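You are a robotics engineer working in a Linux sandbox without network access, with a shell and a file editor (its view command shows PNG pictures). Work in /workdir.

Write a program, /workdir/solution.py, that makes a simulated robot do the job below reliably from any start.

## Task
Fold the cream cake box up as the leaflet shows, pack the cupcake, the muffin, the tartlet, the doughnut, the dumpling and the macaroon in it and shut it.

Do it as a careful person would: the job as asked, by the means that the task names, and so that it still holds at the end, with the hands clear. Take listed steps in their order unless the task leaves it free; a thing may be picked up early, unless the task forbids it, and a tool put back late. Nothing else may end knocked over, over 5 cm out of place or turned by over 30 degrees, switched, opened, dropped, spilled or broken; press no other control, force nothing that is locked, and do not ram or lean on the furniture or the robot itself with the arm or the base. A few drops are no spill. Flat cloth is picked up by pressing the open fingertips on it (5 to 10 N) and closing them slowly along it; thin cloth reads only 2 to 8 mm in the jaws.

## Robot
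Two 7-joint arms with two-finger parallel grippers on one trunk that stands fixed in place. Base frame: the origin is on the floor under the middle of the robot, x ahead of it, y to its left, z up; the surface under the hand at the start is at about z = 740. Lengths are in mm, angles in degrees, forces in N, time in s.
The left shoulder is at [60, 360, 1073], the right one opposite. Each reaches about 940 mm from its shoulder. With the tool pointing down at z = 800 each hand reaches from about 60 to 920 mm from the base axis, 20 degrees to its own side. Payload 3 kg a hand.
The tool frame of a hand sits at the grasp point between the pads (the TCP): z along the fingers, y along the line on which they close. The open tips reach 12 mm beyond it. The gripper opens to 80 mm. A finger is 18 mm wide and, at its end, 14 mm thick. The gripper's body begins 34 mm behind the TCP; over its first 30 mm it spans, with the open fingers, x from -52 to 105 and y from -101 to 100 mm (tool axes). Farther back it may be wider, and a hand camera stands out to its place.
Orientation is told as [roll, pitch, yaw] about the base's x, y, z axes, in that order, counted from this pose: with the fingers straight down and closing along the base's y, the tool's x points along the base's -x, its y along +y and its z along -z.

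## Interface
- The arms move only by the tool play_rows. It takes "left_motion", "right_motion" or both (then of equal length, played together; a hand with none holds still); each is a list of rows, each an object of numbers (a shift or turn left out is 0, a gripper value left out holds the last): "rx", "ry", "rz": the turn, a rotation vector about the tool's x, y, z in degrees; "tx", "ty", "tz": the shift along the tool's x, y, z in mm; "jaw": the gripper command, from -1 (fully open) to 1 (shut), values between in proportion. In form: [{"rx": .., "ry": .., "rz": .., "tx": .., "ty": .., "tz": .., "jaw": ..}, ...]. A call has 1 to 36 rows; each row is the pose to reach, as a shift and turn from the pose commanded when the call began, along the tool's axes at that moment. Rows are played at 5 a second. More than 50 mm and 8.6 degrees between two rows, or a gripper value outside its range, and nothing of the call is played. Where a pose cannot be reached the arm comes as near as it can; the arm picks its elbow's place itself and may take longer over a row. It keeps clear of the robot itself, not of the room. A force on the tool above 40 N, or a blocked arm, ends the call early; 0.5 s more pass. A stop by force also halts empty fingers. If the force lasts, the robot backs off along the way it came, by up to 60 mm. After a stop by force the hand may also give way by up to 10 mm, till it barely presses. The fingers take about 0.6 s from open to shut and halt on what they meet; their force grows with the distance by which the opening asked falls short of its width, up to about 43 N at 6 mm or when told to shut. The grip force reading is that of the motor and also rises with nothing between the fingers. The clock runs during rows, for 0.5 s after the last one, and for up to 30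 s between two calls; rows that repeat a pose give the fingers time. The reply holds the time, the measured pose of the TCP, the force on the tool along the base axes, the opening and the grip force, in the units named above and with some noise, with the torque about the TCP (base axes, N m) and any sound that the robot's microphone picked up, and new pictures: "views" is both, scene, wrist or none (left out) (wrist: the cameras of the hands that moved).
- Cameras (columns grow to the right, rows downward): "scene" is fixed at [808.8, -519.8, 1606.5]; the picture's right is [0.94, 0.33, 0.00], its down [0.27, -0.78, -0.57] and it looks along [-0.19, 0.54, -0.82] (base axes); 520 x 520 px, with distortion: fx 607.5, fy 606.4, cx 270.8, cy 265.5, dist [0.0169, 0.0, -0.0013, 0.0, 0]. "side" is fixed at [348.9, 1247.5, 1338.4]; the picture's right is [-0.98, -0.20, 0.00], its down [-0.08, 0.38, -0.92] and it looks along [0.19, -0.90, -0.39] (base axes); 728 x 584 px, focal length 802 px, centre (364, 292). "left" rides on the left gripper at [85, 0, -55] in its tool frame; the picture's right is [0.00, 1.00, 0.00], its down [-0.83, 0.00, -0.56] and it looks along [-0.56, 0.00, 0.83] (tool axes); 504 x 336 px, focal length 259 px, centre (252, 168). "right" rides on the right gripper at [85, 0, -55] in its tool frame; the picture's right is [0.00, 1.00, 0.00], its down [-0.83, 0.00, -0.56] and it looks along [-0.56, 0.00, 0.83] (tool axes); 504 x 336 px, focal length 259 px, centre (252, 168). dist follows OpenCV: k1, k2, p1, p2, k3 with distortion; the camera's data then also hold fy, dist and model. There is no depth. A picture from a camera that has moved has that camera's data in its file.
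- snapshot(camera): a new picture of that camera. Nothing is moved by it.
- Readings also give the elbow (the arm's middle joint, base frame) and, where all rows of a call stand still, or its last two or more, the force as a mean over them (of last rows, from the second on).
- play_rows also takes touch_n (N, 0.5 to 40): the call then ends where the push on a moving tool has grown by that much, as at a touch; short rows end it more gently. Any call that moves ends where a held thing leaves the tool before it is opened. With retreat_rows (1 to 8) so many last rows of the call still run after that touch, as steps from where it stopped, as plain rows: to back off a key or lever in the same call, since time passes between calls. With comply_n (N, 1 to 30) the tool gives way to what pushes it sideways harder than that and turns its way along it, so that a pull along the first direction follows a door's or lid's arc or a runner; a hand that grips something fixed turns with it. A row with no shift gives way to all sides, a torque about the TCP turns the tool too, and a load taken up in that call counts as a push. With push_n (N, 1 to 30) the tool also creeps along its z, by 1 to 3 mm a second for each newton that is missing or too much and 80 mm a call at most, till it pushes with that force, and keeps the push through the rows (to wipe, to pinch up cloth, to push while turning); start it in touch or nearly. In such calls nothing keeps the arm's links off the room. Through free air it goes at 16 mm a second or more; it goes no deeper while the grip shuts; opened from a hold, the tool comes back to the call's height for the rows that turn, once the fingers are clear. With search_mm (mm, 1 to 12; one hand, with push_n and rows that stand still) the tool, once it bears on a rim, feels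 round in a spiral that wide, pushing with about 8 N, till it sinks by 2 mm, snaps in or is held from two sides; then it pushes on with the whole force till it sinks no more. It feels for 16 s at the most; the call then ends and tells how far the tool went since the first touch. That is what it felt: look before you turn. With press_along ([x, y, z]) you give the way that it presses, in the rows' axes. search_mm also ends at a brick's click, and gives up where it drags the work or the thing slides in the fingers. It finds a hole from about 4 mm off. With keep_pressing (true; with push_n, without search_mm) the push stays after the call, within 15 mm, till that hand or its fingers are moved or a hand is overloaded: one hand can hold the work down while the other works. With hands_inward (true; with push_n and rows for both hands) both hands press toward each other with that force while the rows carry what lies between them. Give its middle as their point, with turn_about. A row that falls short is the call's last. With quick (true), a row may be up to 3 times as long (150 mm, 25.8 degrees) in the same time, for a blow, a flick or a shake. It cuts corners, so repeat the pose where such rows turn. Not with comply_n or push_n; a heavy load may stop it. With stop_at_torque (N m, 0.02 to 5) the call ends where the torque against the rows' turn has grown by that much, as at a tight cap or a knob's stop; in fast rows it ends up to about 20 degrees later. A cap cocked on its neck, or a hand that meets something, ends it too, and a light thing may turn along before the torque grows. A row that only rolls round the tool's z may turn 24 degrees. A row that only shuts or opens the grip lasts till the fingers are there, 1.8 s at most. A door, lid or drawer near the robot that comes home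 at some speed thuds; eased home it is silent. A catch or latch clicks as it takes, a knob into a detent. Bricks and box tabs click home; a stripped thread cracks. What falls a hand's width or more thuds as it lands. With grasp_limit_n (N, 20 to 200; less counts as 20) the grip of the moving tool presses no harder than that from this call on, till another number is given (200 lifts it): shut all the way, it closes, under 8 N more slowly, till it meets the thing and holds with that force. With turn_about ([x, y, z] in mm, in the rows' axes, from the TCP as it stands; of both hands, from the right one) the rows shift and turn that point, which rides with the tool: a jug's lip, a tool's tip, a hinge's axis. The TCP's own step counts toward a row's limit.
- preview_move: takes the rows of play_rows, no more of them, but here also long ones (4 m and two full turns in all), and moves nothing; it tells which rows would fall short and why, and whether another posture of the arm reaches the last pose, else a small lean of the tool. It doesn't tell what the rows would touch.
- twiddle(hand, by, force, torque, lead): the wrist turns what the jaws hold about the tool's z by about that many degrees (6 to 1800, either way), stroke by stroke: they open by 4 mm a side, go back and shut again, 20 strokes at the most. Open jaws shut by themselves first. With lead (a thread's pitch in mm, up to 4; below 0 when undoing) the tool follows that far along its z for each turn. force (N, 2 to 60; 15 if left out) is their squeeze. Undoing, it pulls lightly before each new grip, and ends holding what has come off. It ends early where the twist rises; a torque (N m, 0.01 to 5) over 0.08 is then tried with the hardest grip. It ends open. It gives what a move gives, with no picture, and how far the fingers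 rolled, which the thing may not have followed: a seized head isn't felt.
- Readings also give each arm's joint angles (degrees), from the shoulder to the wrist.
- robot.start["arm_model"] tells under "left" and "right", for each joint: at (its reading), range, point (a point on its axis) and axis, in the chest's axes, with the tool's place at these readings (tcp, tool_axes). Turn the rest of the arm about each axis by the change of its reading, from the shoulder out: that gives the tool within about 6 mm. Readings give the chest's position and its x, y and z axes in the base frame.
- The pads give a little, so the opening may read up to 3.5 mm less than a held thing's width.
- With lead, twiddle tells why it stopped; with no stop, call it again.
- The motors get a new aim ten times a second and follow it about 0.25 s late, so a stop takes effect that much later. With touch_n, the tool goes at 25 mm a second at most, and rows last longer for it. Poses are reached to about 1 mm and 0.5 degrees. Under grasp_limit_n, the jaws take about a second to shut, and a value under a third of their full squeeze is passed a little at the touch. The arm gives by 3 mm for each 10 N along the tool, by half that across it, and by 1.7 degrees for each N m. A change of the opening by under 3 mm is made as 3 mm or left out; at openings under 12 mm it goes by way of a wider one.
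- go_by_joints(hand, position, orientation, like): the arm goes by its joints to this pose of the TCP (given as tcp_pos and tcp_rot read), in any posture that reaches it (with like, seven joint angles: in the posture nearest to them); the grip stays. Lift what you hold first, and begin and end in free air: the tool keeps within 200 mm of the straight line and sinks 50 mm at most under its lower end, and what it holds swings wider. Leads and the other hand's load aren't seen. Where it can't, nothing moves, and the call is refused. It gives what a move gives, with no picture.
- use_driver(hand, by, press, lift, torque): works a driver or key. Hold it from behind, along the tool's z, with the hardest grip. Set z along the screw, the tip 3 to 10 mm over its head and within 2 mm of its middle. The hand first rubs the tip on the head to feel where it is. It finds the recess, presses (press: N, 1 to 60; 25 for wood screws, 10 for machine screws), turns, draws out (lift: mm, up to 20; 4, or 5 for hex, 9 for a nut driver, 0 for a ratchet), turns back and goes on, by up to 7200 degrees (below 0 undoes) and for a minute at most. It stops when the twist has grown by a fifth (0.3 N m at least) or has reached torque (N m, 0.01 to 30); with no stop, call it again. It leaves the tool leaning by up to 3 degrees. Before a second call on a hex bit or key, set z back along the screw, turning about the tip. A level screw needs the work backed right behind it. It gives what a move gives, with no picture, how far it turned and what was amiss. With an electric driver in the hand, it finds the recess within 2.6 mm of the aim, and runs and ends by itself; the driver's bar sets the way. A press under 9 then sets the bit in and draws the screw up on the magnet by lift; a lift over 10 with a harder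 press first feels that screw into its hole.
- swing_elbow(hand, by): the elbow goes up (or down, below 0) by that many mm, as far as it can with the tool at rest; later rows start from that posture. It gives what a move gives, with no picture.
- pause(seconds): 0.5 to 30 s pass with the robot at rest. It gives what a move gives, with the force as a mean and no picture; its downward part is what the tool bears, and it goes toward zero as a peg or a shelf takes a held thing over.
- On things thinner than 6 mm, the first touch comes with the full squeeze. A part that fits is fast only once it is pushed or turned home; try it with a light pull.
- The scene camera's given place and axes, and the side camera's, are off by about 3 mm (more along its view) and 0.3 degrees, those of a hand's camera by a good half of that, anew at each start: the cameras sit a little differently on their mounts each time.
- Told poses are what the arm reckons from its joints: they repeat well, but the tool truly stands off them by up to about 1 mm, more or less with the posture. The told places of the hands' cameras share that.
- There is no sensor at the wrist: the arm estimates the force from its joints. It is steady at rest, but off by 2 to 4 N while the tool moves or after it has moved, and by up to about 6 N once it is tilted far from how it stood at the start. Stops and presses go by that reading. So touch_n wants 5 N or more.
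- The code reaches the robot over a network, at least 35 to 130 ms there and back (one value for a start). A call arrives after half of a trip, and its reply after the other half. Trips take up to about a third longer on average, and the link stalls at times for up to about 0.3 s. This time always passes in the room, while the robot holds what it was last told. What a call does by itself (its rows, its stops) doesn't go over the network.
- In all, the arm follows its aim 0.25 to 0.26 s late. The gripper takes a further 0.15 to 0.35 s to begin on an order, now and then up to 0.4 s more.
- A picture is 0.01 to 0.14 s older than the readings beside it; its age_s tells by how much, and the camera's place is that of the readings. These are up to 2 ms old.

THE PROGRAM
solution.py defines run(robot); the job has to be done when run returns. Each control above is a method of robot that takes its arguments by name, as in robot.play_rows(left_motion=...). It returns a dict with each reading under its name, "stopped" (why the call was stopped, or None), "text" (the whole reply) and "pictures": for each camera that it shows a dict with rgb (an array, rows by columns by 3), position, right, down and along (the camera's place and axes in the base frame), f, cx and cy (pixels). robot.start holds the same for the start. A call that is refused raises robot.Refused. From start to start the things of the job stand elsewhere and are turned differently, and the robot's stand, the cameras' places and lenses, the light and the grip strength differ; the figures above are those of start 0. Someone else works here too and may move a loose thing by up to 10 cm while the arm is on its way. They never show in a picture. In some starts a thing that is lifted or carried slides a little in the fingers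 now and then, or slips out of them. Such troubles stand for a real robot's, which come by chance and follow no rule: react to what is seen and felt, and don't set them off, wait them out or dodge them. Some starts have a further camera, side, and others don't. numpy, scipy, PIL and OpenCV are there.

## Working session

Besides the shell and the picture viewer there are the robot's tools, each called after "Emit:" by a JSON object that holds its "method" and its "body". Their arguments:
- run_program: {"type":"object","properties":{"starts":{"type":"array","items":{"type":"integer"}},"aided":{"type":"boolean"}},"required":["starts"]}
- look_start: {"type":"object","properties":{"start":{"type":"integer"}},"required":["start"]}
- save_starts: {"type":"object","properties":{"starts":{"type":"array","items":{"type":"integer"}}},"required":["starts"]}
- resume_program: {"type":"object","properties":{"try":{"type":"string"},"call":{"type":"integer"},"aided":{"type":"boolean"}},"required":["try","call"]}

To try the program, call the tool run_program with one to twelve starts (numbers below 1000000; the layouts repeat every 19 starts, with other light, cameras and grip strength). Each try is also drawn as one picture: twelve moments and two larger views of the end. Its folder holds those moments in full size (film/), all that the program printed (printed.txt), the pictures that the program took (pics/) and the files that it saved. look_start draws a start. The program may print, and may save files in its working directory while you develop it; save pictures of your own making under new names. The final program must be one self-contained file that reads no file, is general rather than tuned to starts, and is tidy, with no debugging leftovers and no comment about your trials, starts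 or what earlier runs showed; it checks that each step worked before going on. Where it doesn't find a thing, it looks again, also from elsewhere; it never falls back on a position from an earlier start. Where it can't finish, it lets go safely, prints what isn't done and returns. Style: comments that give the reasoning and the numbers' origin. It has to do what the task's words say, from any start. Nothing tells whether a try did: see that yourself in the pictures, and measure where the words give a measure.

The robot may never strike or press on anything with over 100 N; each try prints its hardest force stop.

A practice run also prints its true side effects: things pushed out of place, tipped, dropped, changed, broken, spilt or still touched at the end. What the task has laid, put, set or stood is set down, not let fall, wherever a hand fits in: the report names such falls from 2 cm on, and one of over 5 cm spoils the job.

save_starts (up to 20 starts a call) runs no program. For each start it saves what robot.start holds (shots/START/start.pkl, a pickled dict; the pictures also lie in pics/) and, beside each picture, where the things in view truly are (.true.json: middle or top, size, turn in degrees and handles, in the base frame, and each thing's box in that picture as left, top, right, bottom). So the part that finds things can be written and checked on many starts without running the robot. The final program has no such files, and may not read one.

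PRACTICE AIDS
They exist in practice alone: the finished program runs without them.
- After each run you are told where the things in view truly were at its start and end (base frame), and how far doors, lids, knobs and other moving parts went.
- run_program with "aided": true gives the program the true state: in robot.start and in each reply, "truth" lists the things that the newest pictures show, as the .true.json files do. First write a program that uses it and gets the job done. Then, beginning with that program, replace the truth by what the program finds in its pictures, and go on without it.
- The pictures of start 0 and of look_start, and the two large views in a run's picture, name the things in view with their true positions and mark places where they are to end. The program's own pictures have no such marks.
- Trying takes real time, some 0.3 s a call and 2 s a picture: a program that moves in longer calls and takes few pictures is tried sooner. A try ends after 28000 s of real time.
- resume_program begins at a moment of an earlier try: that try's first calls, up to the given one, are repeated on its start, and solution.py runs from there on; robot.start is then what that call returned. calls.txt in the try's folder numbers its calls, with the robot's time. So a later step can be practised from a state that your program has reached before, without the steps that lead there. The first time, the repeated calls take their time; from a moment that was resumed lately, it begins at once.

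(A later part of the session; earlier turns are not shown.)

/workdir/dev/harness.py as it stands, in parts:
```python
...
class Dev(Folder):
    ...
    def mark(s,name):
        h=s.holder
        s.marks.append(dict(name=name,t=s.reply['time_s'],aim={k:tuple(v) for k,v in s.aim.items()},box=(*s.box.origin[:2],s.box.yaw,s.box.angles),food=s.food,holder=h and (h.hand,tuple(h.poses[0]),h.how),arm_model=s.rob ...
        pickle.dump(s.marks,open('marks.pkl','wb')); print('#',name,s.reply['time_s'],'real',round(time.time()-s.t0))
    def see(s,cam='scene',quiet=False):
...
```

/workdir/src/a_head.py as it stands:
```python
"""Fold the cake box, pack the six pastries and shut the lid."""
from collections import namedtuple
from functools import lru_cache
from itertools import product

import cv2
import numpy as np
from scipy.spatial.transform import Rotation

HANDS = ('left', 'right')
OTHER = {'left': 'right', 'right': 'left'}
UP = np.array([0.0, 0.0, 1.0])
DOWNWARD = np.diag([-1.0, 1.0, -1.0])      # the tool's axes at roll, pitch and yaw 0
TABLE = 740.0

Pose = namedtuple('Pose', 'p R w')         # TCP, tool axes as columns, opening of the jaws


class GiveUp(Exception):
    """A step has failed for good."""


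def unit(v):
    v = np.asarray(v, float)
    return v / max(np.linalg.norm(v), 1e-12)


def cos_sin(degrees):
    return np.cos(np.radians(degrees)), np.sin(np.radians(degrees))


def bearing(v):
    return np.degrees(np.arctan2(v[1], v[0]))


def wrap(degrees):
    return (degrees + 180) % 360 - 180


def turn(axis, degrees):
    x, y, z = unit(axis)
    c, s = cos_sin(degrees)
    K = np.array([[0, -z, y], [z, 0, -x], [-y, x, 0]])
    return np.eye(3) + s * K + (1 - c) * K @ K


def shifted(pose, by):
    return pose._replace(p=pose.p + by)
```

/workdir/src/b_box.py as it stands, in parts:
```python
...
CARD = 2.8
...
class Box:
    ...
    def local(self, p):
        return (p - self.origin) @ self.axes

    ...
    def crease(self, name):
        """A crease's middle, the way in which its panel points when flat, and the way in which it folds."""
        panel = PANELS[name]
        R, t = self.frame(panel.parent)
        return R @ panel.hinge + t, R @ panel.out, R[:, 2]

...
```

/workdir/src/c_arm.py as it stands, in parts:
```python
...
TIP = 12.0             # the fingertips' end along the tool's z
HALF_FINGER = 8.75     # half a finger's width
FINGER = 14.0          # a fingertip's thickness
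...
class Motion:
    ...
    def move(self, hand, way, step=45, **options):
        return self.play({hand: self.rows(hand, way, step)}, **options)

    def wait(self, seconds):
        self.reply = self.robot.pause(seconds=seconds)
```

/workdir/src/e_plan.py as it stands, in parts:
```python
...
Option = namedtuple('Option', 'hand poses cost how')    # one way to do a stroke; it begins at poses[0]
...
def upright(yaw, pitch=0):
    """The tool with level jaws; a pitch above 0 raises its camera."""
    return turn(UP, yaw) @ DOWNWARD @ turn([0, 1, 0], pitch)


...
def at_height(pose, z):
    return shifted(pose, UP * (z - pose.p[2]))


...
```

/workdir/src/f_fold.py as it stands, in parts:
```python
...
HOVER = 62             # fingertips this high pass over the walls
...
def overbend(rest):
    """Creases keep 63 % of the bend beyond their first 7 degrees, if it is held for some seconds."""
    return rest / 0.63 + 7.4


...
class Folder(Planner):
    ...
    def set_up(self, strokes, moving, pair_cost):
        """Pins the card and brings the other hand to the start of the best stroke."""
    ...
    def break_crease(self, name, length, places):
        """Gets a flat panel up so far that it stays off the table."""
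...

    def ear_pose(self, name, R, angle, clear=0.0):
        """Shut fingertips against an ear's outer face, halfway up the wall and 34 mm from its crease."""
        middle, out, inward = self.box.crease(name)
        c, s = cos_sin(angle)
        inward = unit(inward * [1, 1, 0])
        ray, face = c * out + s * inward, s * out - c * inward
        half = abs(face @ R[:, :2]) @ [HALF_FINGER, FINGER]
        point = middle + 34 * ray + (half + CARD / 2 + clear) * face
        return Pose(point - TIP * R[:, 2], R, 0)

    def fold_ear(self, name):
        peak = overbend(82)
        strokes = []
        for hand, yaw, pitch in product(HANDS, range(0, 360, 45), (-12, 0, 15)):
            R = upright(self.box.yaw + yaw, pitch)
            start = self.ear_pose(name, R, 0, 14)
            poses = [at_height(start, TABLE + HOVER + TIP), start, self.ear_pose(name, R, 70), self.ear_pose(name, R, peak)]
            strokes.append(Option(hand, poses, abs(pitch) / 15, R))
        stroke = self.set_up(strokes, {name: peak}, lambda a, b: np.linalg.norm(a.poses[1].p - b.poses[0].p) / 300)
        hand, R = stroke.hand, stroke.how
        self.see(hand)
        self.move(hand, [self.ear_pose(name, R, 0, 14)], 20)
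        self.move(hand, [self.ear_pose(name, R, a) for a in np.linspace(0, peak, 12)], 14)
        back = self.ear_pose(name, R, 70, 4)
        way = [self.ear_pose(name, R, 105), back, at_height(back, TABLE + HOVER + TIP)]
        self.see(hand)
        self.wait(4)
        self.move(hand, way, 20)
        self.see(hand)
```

```bash
cd /workdir; cat dev/harness.py dev/mk.py dev/x1.py dev/dry.py
```

```text
# ---- dev harness
import pickle, time
np.set_printoptions(suppress=True, linewidth=200, precision=1)
def truth_list(r):
    t=r.get('truth'); return t if isinstance(t,list) else t['things']
class Dev(Folder):
    quiet=False
    def __init__(s,robot):
        if 'arm_model' not in robot.start: robot.start['arm_model']=STATE['arm_model']
        super().__init__(robot); s.marks=[]; s.food={}; s.t0=time.time()
        if STATE:
            s.aim={h:Pose(*p) for h,p in STATE['aim'].items()}; s.box=Box(*STATE['box']); s.food=STATE['food']; s.mkthings()
            h=STATE['holder']; s.holder=h and Option(h[0],[Pose(*h[1])],0,h[2])
    def mkthings(s):
        a=np.radians(np.arange(0,360,20))
        s.things=np.vstack([np.c_[c[0]+23*np.cos(a),c[1]+23*np.sin(a),a*0+z] for c in s.food.values() for z in(752,770)]+[np.zeros((0,3))])
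    def mark(s,name):
        h=s.holder
        s.marks.append(dict(name=name,t=s.reply['time_s'],aim={k:tuple(v) for k,v in s.aim.items()},box=(*s.box.origin[:2],s.box.yaw,s.box.angles),food=s.food,holder=h and (h.hand,tuple(h.poses[0]),h.how),arm_model=s.robot.start['arm_model']))
        pickle.dump(s.marks,open('marks.pkl','wb')); print('#',name,s.reply['time_s'],'real',round(time.time()-s.t0))
    def see(s,cam='scene',quiet=False):
        L=truth_list(s.robot.snapshot(camera=cam))
        T={t['name'][15:]:t for t in L if t['name'].startswith('cream')}
        for t in L:
            if t['name'] in('cupcake','muffin','tartlet','doughnut','dumpling','macaroon'): s.food[t['name']]=t['centre']
        s.mkthings()
        A=dict(s.box.angles) if s.box else dict.fromkeys(PANELS,0.0)
        new={k:v['now'] for k,v in T.items() if 'now' in v}; ch={k:v for k,v in new.items() if abs(v-A[k])>0.5}; A.update(new)
        if '' in T: s.box=Box(*T['']['centre'][:2],T['']['yaw'],A)
        else: s.box=s.box.bent(A)
        print('   SEE',cam,ch,[T['']['centre'],T['']['yaw'],T['']['tilt']] if '' in T else None,len(T))
        s.T=T; return T
    def play(s,rows,**k):
        ok=super().play(rows,**k)
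        for h in rows:
            p=s.pose(h); F=s.force(h)
            if not s.quiet and (np.linalg.norm(F)>4.5 or not ok): print(' ',h[0],s.reply['time_s'],s.box.local(p.p),'e',(p.p-rows[h][-1].p)@s.box.axes,'F',F@s.box.axes,'T',np.round(np.array(s.reply[h+'_torque'])@s.box.axes*10,0),'w',p.w,'| oF',s.force(OTHER[h])@s.box.axes)
        ex=[l for l in s.reply['text'].split('\n') if l and not l.startswith(('time_s','left_','right_','chest','stops so','left joints','right joints'))]
        if ex: print('  TXT',str(ex)[:260])
        return ok
    def pair(s,*a):
        t=time.time(); c=super().pair(*a)
        if c:
            d=lambda o:(o.hand,round(s.arms[o.hand].yaw(o.poses[0])-s.box.yaw),round(np.degrees(np.arcsin(o.poses[0].R[2,0]))))
            print('  PAIR',d(c[0]),[x for x in c[0].how if np.isscalar(x)],'hold',d(c[1]),c[1].how,round(time.time()-t,1),'s')
        return c
# mk.py experiment [run_folder mark]  -> builds solution.py (dev version); prints call number for resume
import sys,glob,pickle,base64,os
src=''.join(open(f).read() for f in sorted(glob.glob('/workdir/src/[a-y]_*.py')))
st=None
if len(sys.argv)>2:
    d=glob.glob(f'/workdir/runs/{sys.argv[2]}*')[0]
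    st=[m for m in pickle.load(open(d+'/marks.pkl','rb')) if m['name']==sys.argv[3]][-1]
    n=[l.split()[0] for l in open(d+'/calls.txt') if l.split()[0].isdigit() and float(l.split()[1])<=st['t']+0.051 and 'snapshot' not in l]
    print('resume',os.path.basename(d),'call',n[-1])
s='\nimport pickle,base64\nSTATE=pickle.loads(base64.b64decode(%r))\n'%base64.b64encode(pickle.dumps(st))
open('/workdir/solution.py','w').write(src+s+open('/workdir/dev/harness.py').read()+open(f'/workdir/dev/{sys.argv[1]}.py').read())
def run(robot):
    d=Dev(robot); d.see()
    P=(-50,-25,0,25,50)
    for s in('left','right'):
        d.break_crease(s+' side',42,P); d.mark(s+' break')
    for s in('right','left'):
        d.push_over(s+' side',P,136); d.mark(s+' side')
    for e in('left front','right front','right back','left back'):
        d.fold_ear(e+' ear'); d.mark(e)
import sys,json,pickle,numpy as np,os
G={}; exec(open('/workdir/solution.py').read(),G); Rot=G['Rotation']; D=G['DOWNWARD']
class Fake:
    def __init__(s,n):
        s.start=pickle.load(open(f'/workdir/shots/{n}/start.pkl','rb')); s.r=dict(s.start)
        s.r['truth']=json.load(open(f'/workdir/shots/{n}/pics/000_scene.true.json'))['things']; s.r['text']=''; s.r['stopped']=None
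        for t in s.r['truth']: t.pop('now',0)
    def snapshot(s,**k): return s.r
    def pause(s,**k): s.r['time_s']+=k['seconds']; return s.r
    def play_rows(s,**k):
        for h in('left','right'):
            if h+'_motion' not in k: continue
            p=np.array(s.r[h+'_tcp_pos']); R=Rot.from_euler('xyz',s.r[h+'_tcp_rot'],degrees=True).as_matrix()@D; P0,S0=p,R
            for w in k[h+'_motion']:
                P=p+R@[w['tx'],w['ty'],w['tz']]; S=R@Rot.from_rotvec([w['rx'],w['ry'],w['rz']],degrees=True).as_matrix()
                assert np.linalg.norm(P-P0)<50 and np.degrees(Rot.from_matrix(S0.T@S).magnitude())<8.6,(P-P0,np.degrees(Rot.from_matrix(S0.T@S).magnitude()))
                P0,S0=P,S; s.r[h+'_grip_width']=40*(1-w['jaw'])
            s.r[h+'_tcp_pos']=P; s.r[h+'_tcp_rot']=Rot.from_matrix(S@D).as_euler('xyz',degrees=True); n=len(k[h+'_motion'])
        s.r['time_s']=round(s.r['time_s']+0.6+n/5,1)
        return s.r
Dev=G['Dev']
def wrap(name,after):
    f=getattr(Dev,name)
    def g(s,*a,**k):
        r=f(s,*a,**k); after(s,*a); return r
    setattr(Dev,name,g)
rp=Dev.break_crease
def bc(s,name,*a): s.cur=name; return rp(s,name,*a)
Dev.break_crease=bc
wrap('lift_edge',lambda s,*a:s.box.angles.update({s.cur:20}))
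wrap('push_over',lambda s,n,*a:s.box.angles.update({n:80}))
wrap('fold_ear',lambda s,n,*a:s.box.angles.update({n:82}))
import builtins
G['print']=lambda *a,**k: builtins.print(*a) if not str(a[0]).startswith('   SEE') else None
os.chdir('/tmp')
for n in sys.argv[1:]:
    print('=====',n)
    try: G['run'](Fake(int(n)))
    except G['GiveUp'] as e: print('GIVEUP',e)
```

```bash
cd /workdir; tail -45 runs/035_start0/printed.txt | cut -c1-230; ls runs/035_start0 runs/035_start0/pics | head -80; cat dev/tile.py dev/ortho.py; python3 -c "
import json;d=json.load(open('shots/0/pics/000_scene.true.json'));
for t in d['things']: print(t)
print({k:v for k,v in d.items() if k!='things'})"
```

```text
  r 63.6 [100.5  -1.4  14.4] e [ 9.5 -6.4  3.7] F [22.6 -4.3  0.9] T [-1. -4. -3.] w 79.0 | oF [-17.6   1.7  32.4]
  l 63.6 [-77.   49.3  16.8] e [-4.2 -1.2 10.6] F [-17.6   1.7  32.4] T [-0.  2.  2.] w 0.0 | oF [22.6 -4.3  0.9]
  l 65.9 [-77.4  49.4  17. ] e [ 3.8 -2.1 14.2] F [-0.4  1.3 33.5] T [-2. -1. -0.] w 0.0 | oF [ 0.9 -0.1  1.2]
   SEE right {'right side': 13.1} [[576.0, 117.0, 741.0], 0.0, 0] 10
   SEE right {} [[576.0, 117.0, 741.0], 0.0, 0] 10
# right break 67.5 real 107
  PAIR ('right', 90, -12) ['right side', 42, -25] hold ('left', -30, -17) (-80, 52) 6.3 s
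   SEE right {} [[576.0, 117.0, 741.0], 0.0, 0] 10
  r 80.5 [ 91.1 -24.7  40.6] e [0.1 0.3 2.4] F [1.3 0.5 6.3] T [ 1. -1.  2.] w 0.0 | oF [-2.2  1.1 34.2]
   SEE right {'right side': 128.6} [[575.0, 117.0, 741.0], -1.0, 0] 10
   SEE right {'right side': 74.4} [[575.0, 117.0, 741.0], -1.0, 0] 10
# right side 88.0 real 141
  PAIR ('left', 0, 0) ['left side', 42, -25] hold ('right', 120, 0) (80, -18) 12.4 s
  r 111.2 [ 80.1 -18.6  14.6] e [ 3.9  2.4 13.8] F [-1.2  0.3 24.8] T [ 2. -1.  1.] w 0.0 | oF [-1.4  1.1  0.5]
   SEE left {} [[575.0, 117.0, 741.0], -1.0, 0] 10
  l 118.7 [-86.5  25.5  37.2] e [-0.8  0.5  0.6] F [-4.8  0.4  4.7] T [0. 1. 1.] w 0.0 | oF [ 1.7  2.2 24.3]
   SEE left {'left side': 134.6, 'left back ear': -0.6, 'left front ear': -0.6} [[575.0, 117.0, 741.0], -1.0, 0] 10
   SEE left {'left side': 78.1, 'left back ear': -1.1, 'left front ear': -1.1} [[575.0, 117.0, 741.0], -1.0, 0] 10
# left side 126.3 real 207
  PAIR ('right', 135, 0) [] hold ('left', 0, 0) (-80, 145) 5.8 s
  l 142.9 [-79.8 144.   15.1] e [ 4.8 -1.9 14.3] F [-1.   1.8 33.2] T [ 1. -1. -2.] w 0.0 | oF [-0.1 -1.   1. ]
   SEE right {} [[575.0, 116.0, 742.0], -1.0, 0] 10
  r 150.8 [-71.6 -56.4  34. ] e [ 0.8 -0.9  0.1] F [ 2.7 -3.7  2.9] T [ 4. -2. -1.] w 0.0 | oF [-0.8 14.  34.7]
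   SEE right {'left front ear': 157.6, 'left side': 53.3, 'wall top': 1.1} [[589.0, 131.0, 742.0], 5.0, 0] 10
   SEE right {'left front ear': 92.6, 'left side': 62.6} [[589.0, 130.0, 742.0], 5.0, 0] 10
# left front 158.1 real 259
  PAIR ('right', 135, 0) [] hold ('left', -6, 0) (-80, 145) 4.7 s
   SEE right {} [[589.0, 130.0, 742.0], 5.0, 0] 10
  r 168.8 [ 77.6 -90.4  38.2] e [  7.5 -31.6   4.6] F [ 0.2 -0.9  3.1] T [ 1. -1.  1.] w 0.0 | oF [0.5 1.1 0. ]
  TXT ['stopped in row 12 (left hand): the force on the tool passed its limit at 47 N (the readings are from after the stop); the commanded pose is now the measured one']
   SEE right {'right front ear': 36.4, 'right side': 78.0} [[571.0, 147.0, 742.0], 4.0, 0] 10
   SEE right {'right front ear': 30.0, 'inner wall': 1.3} [[571.0, 147.0, 742.0], 4.0, 0] 10
# right front 175.9 real 296
  PAIR ('left', -90, -12) [] hold ('right', 60, -17) (0, -52) 2.9 s
  r 190.9 [  2.4 -50.1  16.6] e [ 3.8  0.6 13.8] F [ 0.9  1.7 26.7] T [-1. -1.  1.] w 0.0 | oF [-1.5  0.9  1. ]
   SEE left {'right side': 74.5} [[571.0, 147.0, 741.0], 3.0, 0] 10
   SEE left {'right back ear': 132.5, 'right side': 77.3} [[571.0, 147.0, 741.0], 3.0, 0] 10
   SEE left {'right back ear': 75.2, 'right side': 72.0} [[571.0, 147.0, 741.0], 3.0, 0] 10
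# right back 204.3 real 338
  PAIR ('left', -90, 0) [] hold ('right', 120, 0) (62, -52) 6.4 s
  r 220.6 [ 62.1 -54.2  14.6] e [ 4.   0.5 13.8] F [ 0.6  0.3 27.5] T [3. 0. 2.] w 0.0 | oF [0.2 0.1 1.2]
   SEE left {} [[571.0, 145.0, 741.0], 3.0, 0] 10
   SEE left {'left back ear': 132.3, 'left side': 81.5} [[571.0, 145.0, 741.0], 3.0, 0] 10
   SEE left {'left back ear': 75.2, 'left side': 76.0} [[571.0, 145.0, 741.0], 3.0, 0] 10
# left back 233.8 real 388
runs/035_start0:
calls.txt
film
film.png
marks.pkl
pics
printed.txt
solution.py

runs/035_start0/pics:
000_left.json
000_left.png
000_right.json
000_right.png
000_scene.json
000_scene.png
000_side.json
000_side.png
001_scene.json
001_scene.png
007_left.json
007_left.png
015_left.json
015_left.png
017_left.json
017_left.png
025_left.json
025_left.png
027_left.json
027_left.png
034_right.json
034_right.png
041_right.json
041_right.png
044_right.json
044_right.png
047_right.json
047_right.png
049_right.json
049_right.png
053_right.json
053_right.png
062_left.json
062_left.png
064_left.json
064_left.png
068_left.json
068_left.png
076_right.json
076_right.png
080_right.json
080_right.png
083_right.json
083_right.png
086_right.json
086_right.png
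089_right.json
089_right.png
093_right.json
093_right.png
100_left.json
100_left.png
104_left.json
104_left.png
107_left.json
107_left.png
114_left.json
114_left.png
118_left.json
118_left.png
121_left.json
121_left.png
import sys,cv2,numpy as np
# tile.py out cols scale [r] files...
out,cols,sc=sys.argv[1],int(sys.argv[2]),float(sys.argv[3]); fs=sys.argv[4:]
r=False
if fs[0]=='r': r=True; fs=fs[1:]
ims=[]
for f in fs:
    im=cv2.imread(f)
    if r: im=im[::-1,::-1].copy()
    im=cv2.resize(im,None,fx=sc,fy=sc,interpolation=cv2.INTER_CUBIC if sc>1 else cv2.INTER_AREA)
    cv2.putText(im,'/'.join(f.split('/')[-3::2])[:-4],(3,14),0,0.5,(0,0,255),1)
    ims.append(im)
H=max(i.shape[0] for i in ims); W=max(i.shape[1] for i in ims)
ims=[cv2.copyMakeBorder(i,0,H-i.shape[0],0,W-i.shape[1],0) for i in ims]
while len(ims)%cols: ims.append(ims[0]*0)
cv2.imwrite(out,np.vstack([np.hstack(ims[i:i+cols]) for i in range(0,len(ims),cols)]))
import json,cv2,numpy as np,sys
def cam(f):
    c=json.load(open(f+'.json')); c={k:np.array(v) if isinstance(v,list) else v for k,v in c.items()}
    c['rgb']=cv2.imread(f+'.png')[:,:,::-1]; return c
def proj(c,P):
    d=P-c['position']; z=d@c['along']; x=d@c['right']/z; y=d@c['down']/z
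    if 'dist' in c:
        k1,k2,p1,p2,k3=c['dist']; r2=x*x+y*y; g=1+k1*r2+k2*r2**2+k3*r2**3
        x,y=x*g+2*p1*x*y+p2*(r2+2*x*x),y*g+p1*(r2+2*y*y)+2*p2*x*y
    return np.stack([c['cx']+c['f']*x,c['cy']+c.get('fy',c['f'])*y],-1)
if __name__=='__main__':
    S=4
    v,u=np.meshgrid(np.arange(-185*S,315*S)/S,np.arange(-155*S,155*S)/S)
    a=np.radians(-8.0)
    P=np.stack([465+u*np.cos(a)-v*np.sin(a),131+u*np.sin(a)+v*np.cos(a),u*0+743],-1)
    best=np.full(u.shape,1e9); out=np.zeros(u.shape+(3,),np.uint8)
    for n in (16,17,18,19):
        c=cam(f'runs/002_start5/pics/{n:03d}_left'); q=proj(c,P).astype(np.float32)-0.5
        im=cv2.remap(c['rgb'],q[...,0],q[...,1],cv2.INTER_CUBIC)
        d=np.abs(q[...,0]-252)
        bad=(q[...,1]<0)|(q[...,1]>335)|(d>251)|((q[...,1]>228)&(d>90))
        d=np.where(bad,1e8,d); m=d<best; out[m]=im[m]; best[m]=d[m]
    out=out[:,:,::-1].copy()
    for x in range(-180,315,20):
        cv2.line(out,((x+185)*S,0),((x+185)*S,2000),(255,0,0),1); cv2.putText(out,str(x),((x+185)*S+2,12),0,0.45,(255,255,255),1)
    for x in range(-140,155,20):
        cv2.line(out,(0,(x+155)*S),(2000,(x+155)*S),(255,0,0),1); cv2.putText(out,str(x),(2,(x+155)*S-2),0,0.45,(255,255,255),1)
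    cv2.imwrite('dev/a.png',out)
{'name': 'cream cake box', 'centre': [572.0, 117.0, 741.0], 'size': [198.0, 153.0, 3.0], 'yaw': 1.0, 'tilt': 0, 'foot_top_z': [740.0, 743.0], 'box': [196, 185, 328, 276]}
{'name': 'cupcake', 'centre': [590.0, -228.0, 754.0], 'size': [46.0, 46.0, 29.0], 'yaw': -3.0, 'tilt': 0, 'foot_top_z': [740.0, 769.0], 'box': [181, 384, 212, 417]}
{'name': 'cream cake box inside', 'top': [572.0, 119.0, 743.0], 'size': [171.0, 116.0], 'yaw': 1.0}
{'name': 'muffin', 'centre': [720.0, -254.0, 755.0], 'size': [46.0, 46.0, 30.0], 'yaw': -153.0, 'tilt': 0, 'foot_top_z': [740.0, 770.0], 'box': [258, 427, 291, 461]}
{'name': 'tartlet', 'centre': [611.0, -96.0, 752.0], 'size': [46.0, 46.0, 24.0], 'yaw': 5.0, 'tilt': 0, 'foot_top_z': [740.0, 763.0], 'box': [228, 315, 257, 345]}
{'name': 'doughnut', 'centre': [448.0, -168.0, 754.0], 'size': [46.0, 46.0, 29.0], 'yaw': 89.0, 'tilt': 0, 'foot_top_z': [740.0, 769.0], 'box': [114, 323, 144, 354]}
{'name': 'dumpling', 'centre': [528.0, -154.0, 755.0], 'size': [46.0, 46.0, 31.0], 'yaw': -11.0, 'tilt': 0, 'foot_top_z': [740.0, 771.0], 'box': [164, 331, 194, 361]}
{'name': 'macaroon', 'centre': [733.0, -76.0, 755.0], 'size': [46.0, 46.0, 31.0], 'yaw': 81.0, 'tilt': 0, 'foot_top_z': [740.0, 771.0], 'box': [305, 326, 334, 356]}
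{'name': 'cream cake box left side', 'centre': [452.0, 115.0, 741.0], 'moves': 'turns', 'axis': [-0.02, 1.0, 0.0], 'pivot': [473.0, 115.0, 741.0], 'now': 0.0, 'shut_open': [90.0, 0.0], 'box': [175, 181, 226, 246]}
{'name': 'cream cake box back wall', 'centre': [570.0, 215.0, 741.0], 'moves': 'turns', 'axis': [1.0, 0.02, 0.0], 'pivot': [571.0, 194.0, 741.0], 'now': -0.0, 'shut_open': [90.0, 0.0], 'box': [226, 169, 334, 210]}
{'name': 'cream cake box left back ear', 'centre': [450.0, 212.0, 741.0], 'handles': [[458.0, 231.0, 741.0]], 'moves': 'turns', 'axis': [1.0, 0.02, 0.0], 'pivot': [450.0, 188.0, 741.0], 'now': 0.0, 'shut_open': [90.0, 0.0], 'box': [205, 164, 233, 186]}
{'name': 'cream cake box front wall', 'centre': [574.0, 19.0, 741.0], 'moves': 'turns', 'axis': [-1.0, -0.02, 0.0], 'pivot': [574.0, 40.0, 741.0], 'now': -0.0, 'shut_open': [90.0, 0.0], 'box': [186, 247, 304, 297]}
{'name': 'cream cake box left front ear', 'centre': [454.0, 14.0, 741.0], 'handles': [[463.0, -6.0, 741.0]], 'moves': 'turns', 'axis': [-1.0, -0.02, 0.0], 'pivot': [452.0, 41.0, 741.0], 'now': -0.0, 'shut_open': [90.0, 0.0], 'box': [168, 240, 196, 271]}
{'name': 'cream cake box lid', 'centre': [569.0, 308.0, 741.0], 'moves': 'turns', 'axis': [1.0, 0.02, 0.0], 'pivot': [570.0, 237.0, 741.0], 'now': 0.0, 'shut_open': [90.0, 0.0], 'box': [236, 122, 350, 192]}
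{'name': 'cream cake box left lid wing', 'centre': [458.0, 309.0, 741.0], 'handles': [[447.0, 318.0, 741.0]], 'moves': 'turns', 'axis': [-0.02, 1.0, 0.0], 'pivot': [474.0, 307.0, 741.0], 'now': 0.0, 'shut_open': [90.0, 0.0], 'box': [227, 123, 258, 169]}
{'name': 'cream cake box wall top', 'centre': [575.0, -6.0, 741.0], 'moves': 'turns', 'axis': [-1.0, -0.02, 0.0], 'pivot': [575.0, -3.0, 741.0], 'now': -0.0, 'shut_open': [90.0, 0.0], 'box': [188, 267, 296, 299]}
{'time_s': 0.0}
```

View /workdir/start0/pics/000_scene.png

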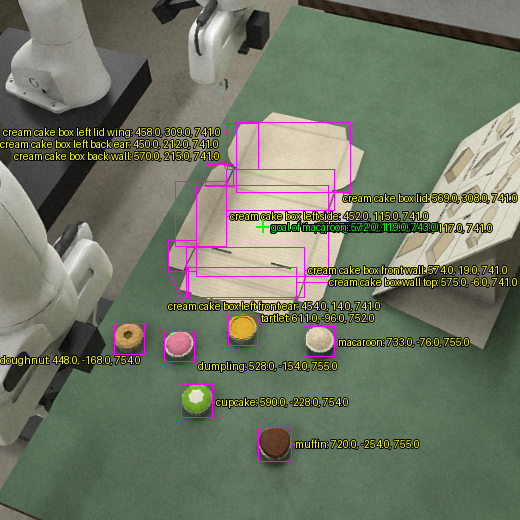

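```bash
cd /workdir
python3 - <<'E'
s=open('src/f_fold.py').read()
a=s.index('    def ear_pose')
s=s[:a]+'''    def ear_pose(self, name, R, angle, clear=0.0):
        """Shut fingertips low against an ear's outer face, 38 mm from its crease."""
        middle, out, inward = self.box.crease(name)
        c, s = cos_sin(angle)
        inward = unit(inward * [1, 1, 0])
        ray, face = c * out + s * inward, s * out - c * inward
        u, v, _ = self.box.local(middle)
        corners = np.array(list(product((-HALF_FINGER, HALF_FINGER), (-FINGER, FINGER), (0,)))) @ R.T
        point = self.box.point(np.sign(u) * 101, v, 8) + 38 * ray + ((corners @ face).max() + CARD / 2 + clear) * face
        return Pose(point - TIP * R[:, 2] - corners[:, 2].min() * UP, R, 0)

    def fold_ear(self, name):
        peak = overbend(86)
        inward = unit(self.box.crease(name)[2] * [1, 1, 0])
        strokes = []
        for hand, yaw, lean in product(HANDS, range(0, 360, 30), (6, 12, 18)):
            # The tips lead: a push higher up would tip the side inward and dig the ear's end into the card.
            R = turn(np.cross(inward, UP), lean) @ upright(self.box.yaw + yaw)
            start = self.ear_pose(name, R, 0, 14)
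            poses = [at_height(start, TABLE + HOVER + TIP), start, self.ear_pose(name, R, 70), self.ear_pose(name, R, peak)]
            strokes.append(Option(hand, poses, abs(lean - 14) / 8 + 3 * abs(R[:, 1] @ inward), R))
        stroke = self.set_up(strokes, {name: peak}, lambda a, b: np.linalg.norm(a.poses[1].p - b.poses[0].p) / 300)
        hand, R = stroke.hand, stroke.how
        self.see(hand)
        self.move(hand, [self.ear_pose(name, R, 0, 14)], 20)
        self.move(hand, [self.ear_pose(name, R, a) for a in np.linspace(0, 30, 4)], 14)
        self.see(hand)
        self.move(hand, [self.ear_pose(name, R, a) for a in np.linspace(30, peak, 10)], 14)
        back = self.ear_pose(name, R, 70, 4)
        way = [self.ear_pose(name, R, 105), back, at_height(back, TABLE + HOVER + TIP)]
        self.see(hand)
        self.wait(4)
        self.move(hand, way, 20)
        self.see(hand)
'''
open('src/f_fold.py','w').write(s)
E
cat > dev/x3.py <<'E'
def run(robot):
    d=Dev(robot); d.see()
    for e in('left front','right front','right back','left back'):
        d.fold_ear(e+' ear'); d.mark(e)
E
python3 - <<'E'
import numpy as np
exec(open('/workdir/src/a_head.py').read())
i=np.array([1.,0,0]); print(turn(np.cross(i,UP),15)@[0,0,-1])
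E
python3 dev/mk.py x3 035 "left side"
```

```text
[ 0.25881905  0.         -0.96592583]
resume 035_start0 call 52
```

Emit:
{"method": "resume_program", "body": {"try": "035_start0", "call": 52, "aided": true}}

```text
start 0: the program ran to its end; ended at 264 s after 58 calls; force stops 1, the hardest at 48 N; side effects: order box is still touched; picture: runs/036_start0/film.png
truly, at the start (base frame, mm): cream cake box middle [572.0, 117.0, 741.0], turned 1.0 degrees; cupcake middle [590.0, -228.0, 754.0], turned -3.0 degrees; cream cake box inside top [572.0, 119.0, 743.0], turned 1.0 degrees; muffin middle [720.0, -254.0, 755.0], turned -153.0 degrees; tartlet middle [611.0, -96.0, 752.0], turned 5.0 degrees; doughnut middle [448.0, -168.0, 754.0], turned 89.0 degrees; dumpling middle [528.0, -154.0, 755.0], turned -11.0 degrees; macaroon middle [733.0, -76.0, 755.0], turned 81.0 degrees; cream cake box left side middle [452.0, 115.0, 741.0], turned to 0.0 degrees (shut 90.0, open 0.0); cream cake box back wall middle [570.0, 215.0, 741.0], turned to -0.0 degrees (shut 90.0, open 0.0); cream cake box left back ear middle [450.0, 212.0, 741.0], turned to 0.0 degrees (shut 90.0, open 0.0); cream cake box front wall middle [574.0, 19.0, 741.0], turned to -0.0 degrees (shut 90.0, open 0.0); cream cake box left front ear middle [454.0, 14.0, 741.0], turned to -0.0 degrees (shut 90.0, open 0.0); cream cake box lid middle [569.0, 308.0, 741.0], turned to 0.0 degrees (shut 90.0, open 0.0); cream cake box left lid wing middle [458.0, 309.0, 741.0], turned to 0.0 degrees (shut 90.0, open 0.0); cream cake box wall top middle [575.0, -6.0, 741.0], turned to -0.0 degrees (shut 90.0, open 0.0)
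truly, at the end (base frame, mm): cream cake box middle [591.0, 158.0, 741.0], turned 6.0 degrees; cupcake middle [590.0, -228.0, 754.0], turned -3.0 degrees; cream cake box inside top [591.0, 160.0, 743.0], turned 6.0 degrees; muffin middle [720.0, -254.0, 755.0], turned -153.0 degrees; tartlet middle [611.0, -96.0, 752.0], turned 5.0 degrees; doughnut middle [448.0, -168.0, 754.0], turned 89.0 degrees; dumpling middle [528.0, -154.0, 755.0], turned -11.0 degrees; macaroon middle [733.0, -76.0, 755.0], turned 81.0 degrees; cream cake box right front ear middle [685.0, 79.0, 770.0], turned to 57.2 degrees (shut 90.0, open 0.0); cream cake box left back ear middle [503.0, 228.0, 767.0], turned to 77.4 degrees (shut 90.0, open 0.0); cream cake box right side middle [697.0, 169.0, 762.0], turned to 68.9 degrees (shut 90.0, open 0.0); cream cake box front wall middle [601.0, 60.0, 742.0], turned to 0.1 degrees (shut 90.0, open 0.0); cream cake box wall top middle [604.0, 36.0, 742.0], turned to 1.0 degrees (shut 90.0, open 0.0); cream cake box back wall middle [581.0, 256.0, 742.0], turned to 0.0 degrees (shut 90.0, open 0.0); cream cake box inner wall middle [606.0, 11.0, 743.0], turned to 1.2 degrees (shut 90.0, open 0.0); cream cake box left lid wing middle [461.0, 340.0, 742.0], turned to 0.3 degrees (shut 90.0, open 0.0)
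truly, parts that move: cream cake box left side turns from 90 (shut) to 0 (open) degrees: 0 at the start, 0 to 134.8 on the way, 81.4 at the end; cream cake box back wall turns from 90 (shut) to 0 (open) degrees: -0 at the start, -0.1 to -0 on the way, 0 at the end; cream cake box left back ear turns from 90 (shut) to 0 (open) degrees: 0 at the start, -1.1 to 135.2 on the way, 77.4 at the end; cream cake box front wall turns from 90 (shut) to 0 (open) degrees: -0 at the start, -0.2 to 0.1 on the way, 0.1 at the end; cream cake box left front ear turns from 90 (shut) to 0 (open) degrees: -0 at the start, -1.1 to 48.8 on the way, 37.8 at the end; cream cake box lid turns from 90 (shut) to 0 (open) degrees: 0 at the start, 0 to 0.1 on the way, 0 at the end; cream cake box left lid wing turns from 90 (shut) to 0 (open) degrees: 0 at the start, 0 to 0.3 on the way, 0.3 at the end; cream cake box wall top turns from 90 (shut) to 0 (open) degrees: -0 at the start, -0 to 1.1 on the way, 1 at the end
 180, 12) [] hold ('left', 0, 0) (-80, 190) 9.7 s
  l 146.0 [-79.5 190.7  14.9] e [ 5.2  0.3 14.1] F [-1.2  2.8 33.7] T [-2.  0.  1.] w 0.0 | oF [1.8 0.1 1.9]
   SEE right {} [[575.0, 116.0, 742.0], -1.0, 0] 10
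   SEE right {'left front ear': 24.7, 'left side': 88.1} [[575.0, 116.0, 742.0], -1.0, 0] 10
  r 154.4 [-62.9 -92.1  22.9] e [  4.8 -39.8   1.3] F [-0.3  0.5  1.7] T [-0. -1.  2.] w 0.0 | oF [0.5 0.8 1.3]
  TXT ['stopped in row 8 (left hand): the force on the tool passed its limit at 48 N (the readings are from after the stop); the commanded pose is now the measured one']
   SEE right {'left front ear': 46.6, 'wall top': 1.1, 'inner wall': 1.3, 'left side': 84.6} [[598.0, 141.0, 742.0], 4.0, 0] 10
   SEE right {'left front ear': 38.0} [[598.0, 142.0, 742.0], 4.0, 0] 10
# left front 160.8 real 62
  PAIR ('left', 0, 12) [] hold ('right', 210, 35) (-62, 235) 2.5 s
  r 174.9 [-61.8 233.5  16.9] e [ 2.8  2.2 13.3] F [ 2.7  3.8 21.3] T [2. 0. 3.] w 0.0 | oF [-0.4  1.4  1.6]
   SEE left {} [[598.0, 141.0, 742.0], 4.0, 0] 10
   SEE left {'right front ear': 13.2, 'right side': 83.2} [[597.0, 141.0, 742.0], 4.0, 0] 10
  l 185.0 [ 79.4 -58.5  45. ] e [11.7 -6.1 23.4] F [ 10.  -19.7   4.8] T [-2. -4. -3.] w 0.0 | oF [-7.8 10.8 22.1]
   SEE left {'right front ear': 100.6, 'right side': 92.1} [[590.0, 162.0, 745.0], 6.0, 2] 10
   SEE left {'right front ear': 57.2} [[591.0, 160.0, 742.0], 6.0, 0] 10
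# right front 191.5 real 108
  PAIR ('left', -180, -18) [] hold ('right', 150, 35) (-80, 145) 3.2 s
  r 212.2 [-78.6 142.5  16.7] e [ 4.2  1.3 13.1] F [ 2.1 -1.2 23.6] T [ 5. -1.  1.] w 0.0 | oF [0.5 1.3 0.2]
   SEE left {'right side': 74.5, 'left side': 78.1} [[591.0, 159.0, 742.0], 6.0, 0] 10
   SEE left {'right back ear': 18.0, 'right side': 81.1} [[591.0, 159.0, 742.0], 6.0, 0] 10
   SEE left {'right back ear': 144.9, 'right side': 71.0} [[591.0, 159.0, 742.0], 6.0, 0] 10
   SEE left {'right back ear': 83.6, 'right side': 68.9} [[591.0, 159.0, 742.0], 6.0, 0] 10
# right back 227.1 real 158
  PAIR ('left', -180, 12) [] hold ('right', 120, 0) (62, -52) 9.0 s
  r 249.3 [ 62.1 -53.6  14.5] e [ 4.2  1.  13.7] F [ 3.5  0.3 22.9] T [2. 0. 3.] w 0.0 | oF [1.7 1.7 0.1]
   SEE left {} [[591.0, 158.0, 741.0], 6.0, 0] 10
   SEE left {'left back ear': 36.0} [[591.0, 158.0, 741.0], 6.0, 0] 10
   SEE left {'left back ear': 135.1, 'left side': 82.2} [[591.0, 158.0, 741.0], 6.0, 0] 10
   SEE left {'left back ear': 77.4} [[591.0, 158.0, 741.0], 6.0, 0] 10
# left back 264.0 real 223
```

```bash
cd /workdir; ls runs/036_start0/pics/*.png; tail -62 runs/036_start0/calls.txt | head -34 | cut -c1-120
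```

```text
runs/036_start0/pics/069_scene.png
runs/036_start0/pics/077_right.png
runs/036_start0/pics/080_right.png
runs/036_start0/pics/083_right.png
runs/036_start0/pics/086_right.png
runs/036_start0/pics/095_left.png
runs/036_start0/pics/098_left.png
runs/036_start0/pics/100_left.png
runs/036_start0/pics/104_left.png
runs/036_start0/pics/112_left.png
runs/036_start0/pics/115_left.png
runs/036_start0/pics/117_left.png
runs/036_start0/pics/121_left.png
runs/036_start0/pics/128_left.png
runs/036_start0/pics/131_left.png
runs/036_start0/pics/134_left.png
runs/036_start0/pics/137_left.png
49 118.7 s play_rows
50 118.8 s snapshot
51 124.3 s pause
52 126.3 s play_rows
53 126.3 s snapshot
54 137.7 s play_rows
55 141.9 s play_rows
56 143.4 s play_rows
57 146.0 s play_rows
58 149.8 s play_rows
59 149.8 s snapshot
60 151.0 s play_rows
61 152.3 s play_rows
62 152.4 s snapshot
63 154.4 s play_rows
64 154.5 s snapshot
65 159.0 s pause
66 160.8 s play_rows
67 160.8 s snapshot
68 166.2 s play_rows
69 168.8 s play_rows
70 169.6 s play_rows
71 172.3 s play_rows
72 174.9 s play_rows
73 179.8 s play_rows
74 179.8 s snapshot
75 181.0 s play_rows
76 182.4 s play_rows
77 182.4 s snapshot
78 185.0 s play_rows
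79 185.0 s snapshot
80 189.6 s pause
81 191.5 s play_rows
82 191.6 s snapshot
```

```bash
cd /workdir; P=runs/036_start0/pics; python3 dev/tile.py dev/a.png 2 1.5 r $P/077_right.png $P/080_right.png $P/083_right.png $P/100_left.png
```

```text
(no output)
```

View /workdir/dev/a.png

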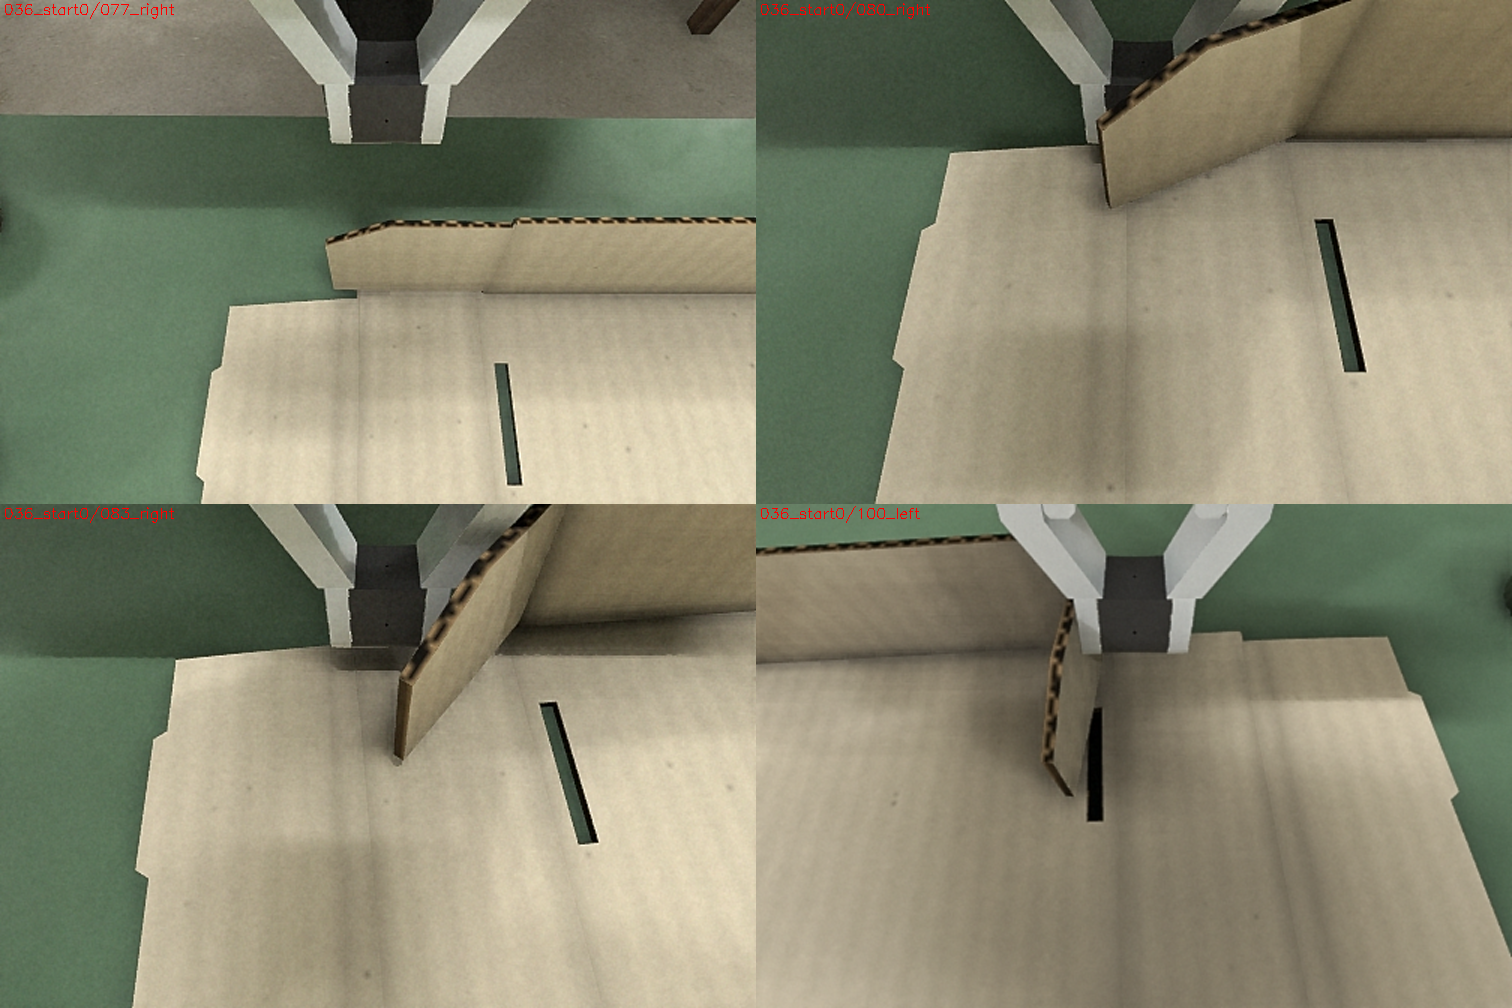

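```bash
cd /workdir
python3 - <<'E'
s=open('src/f_fold.py').read()
s=s.replace("self.box.point(np.sign(u) * 101, v, 8)","self.box.point(np.sign(u) * 101, v, 9 + 14 * s * s)")
s=s.replace("""np.linspace(0, 30, 4)], 14)
        self.see(hand)
        self.move(hand, [self.ear_pose(name, R, a) for a in np.linspace(30, peak, 10)], 14)""","""np.linspace(0, 75, 7)], 14)
        self.see(hand)
        self.move(hand, [self.ear_pose(name, R, a) for a in np.linspace(85, 105, 3)], 14)
        self.see(hand)
        self.move(hand, [self.ear_pose(name, R, a) for a in np.linspace(115, peak, 3)], 14)""")
open('src/f_fold.py','w').write(s)
s=open('dev/harness.py').read()
s=s.replace("if ex: print('  TXT',str(ex)[:260])","if ex or not ok: print('  TXT',str(ex)[:260],s.reply['stopped'])")
open('dev/harness.py','w').write(s)
E
cat > dev/x3.py <<'E'
def run(robot):
    d=Dev(robot); d.see()
    for e in('left front','right front','right back','left back'):
        d.fold_ear(e+' ear'); d.mark(e)
    d.break_crease('front wall',89.5,(-20,0,20)); d.mark('front break')
E
python3 dev/mk.py x3 035 "left side"
```

```text
resume 035_start0 call 52
```

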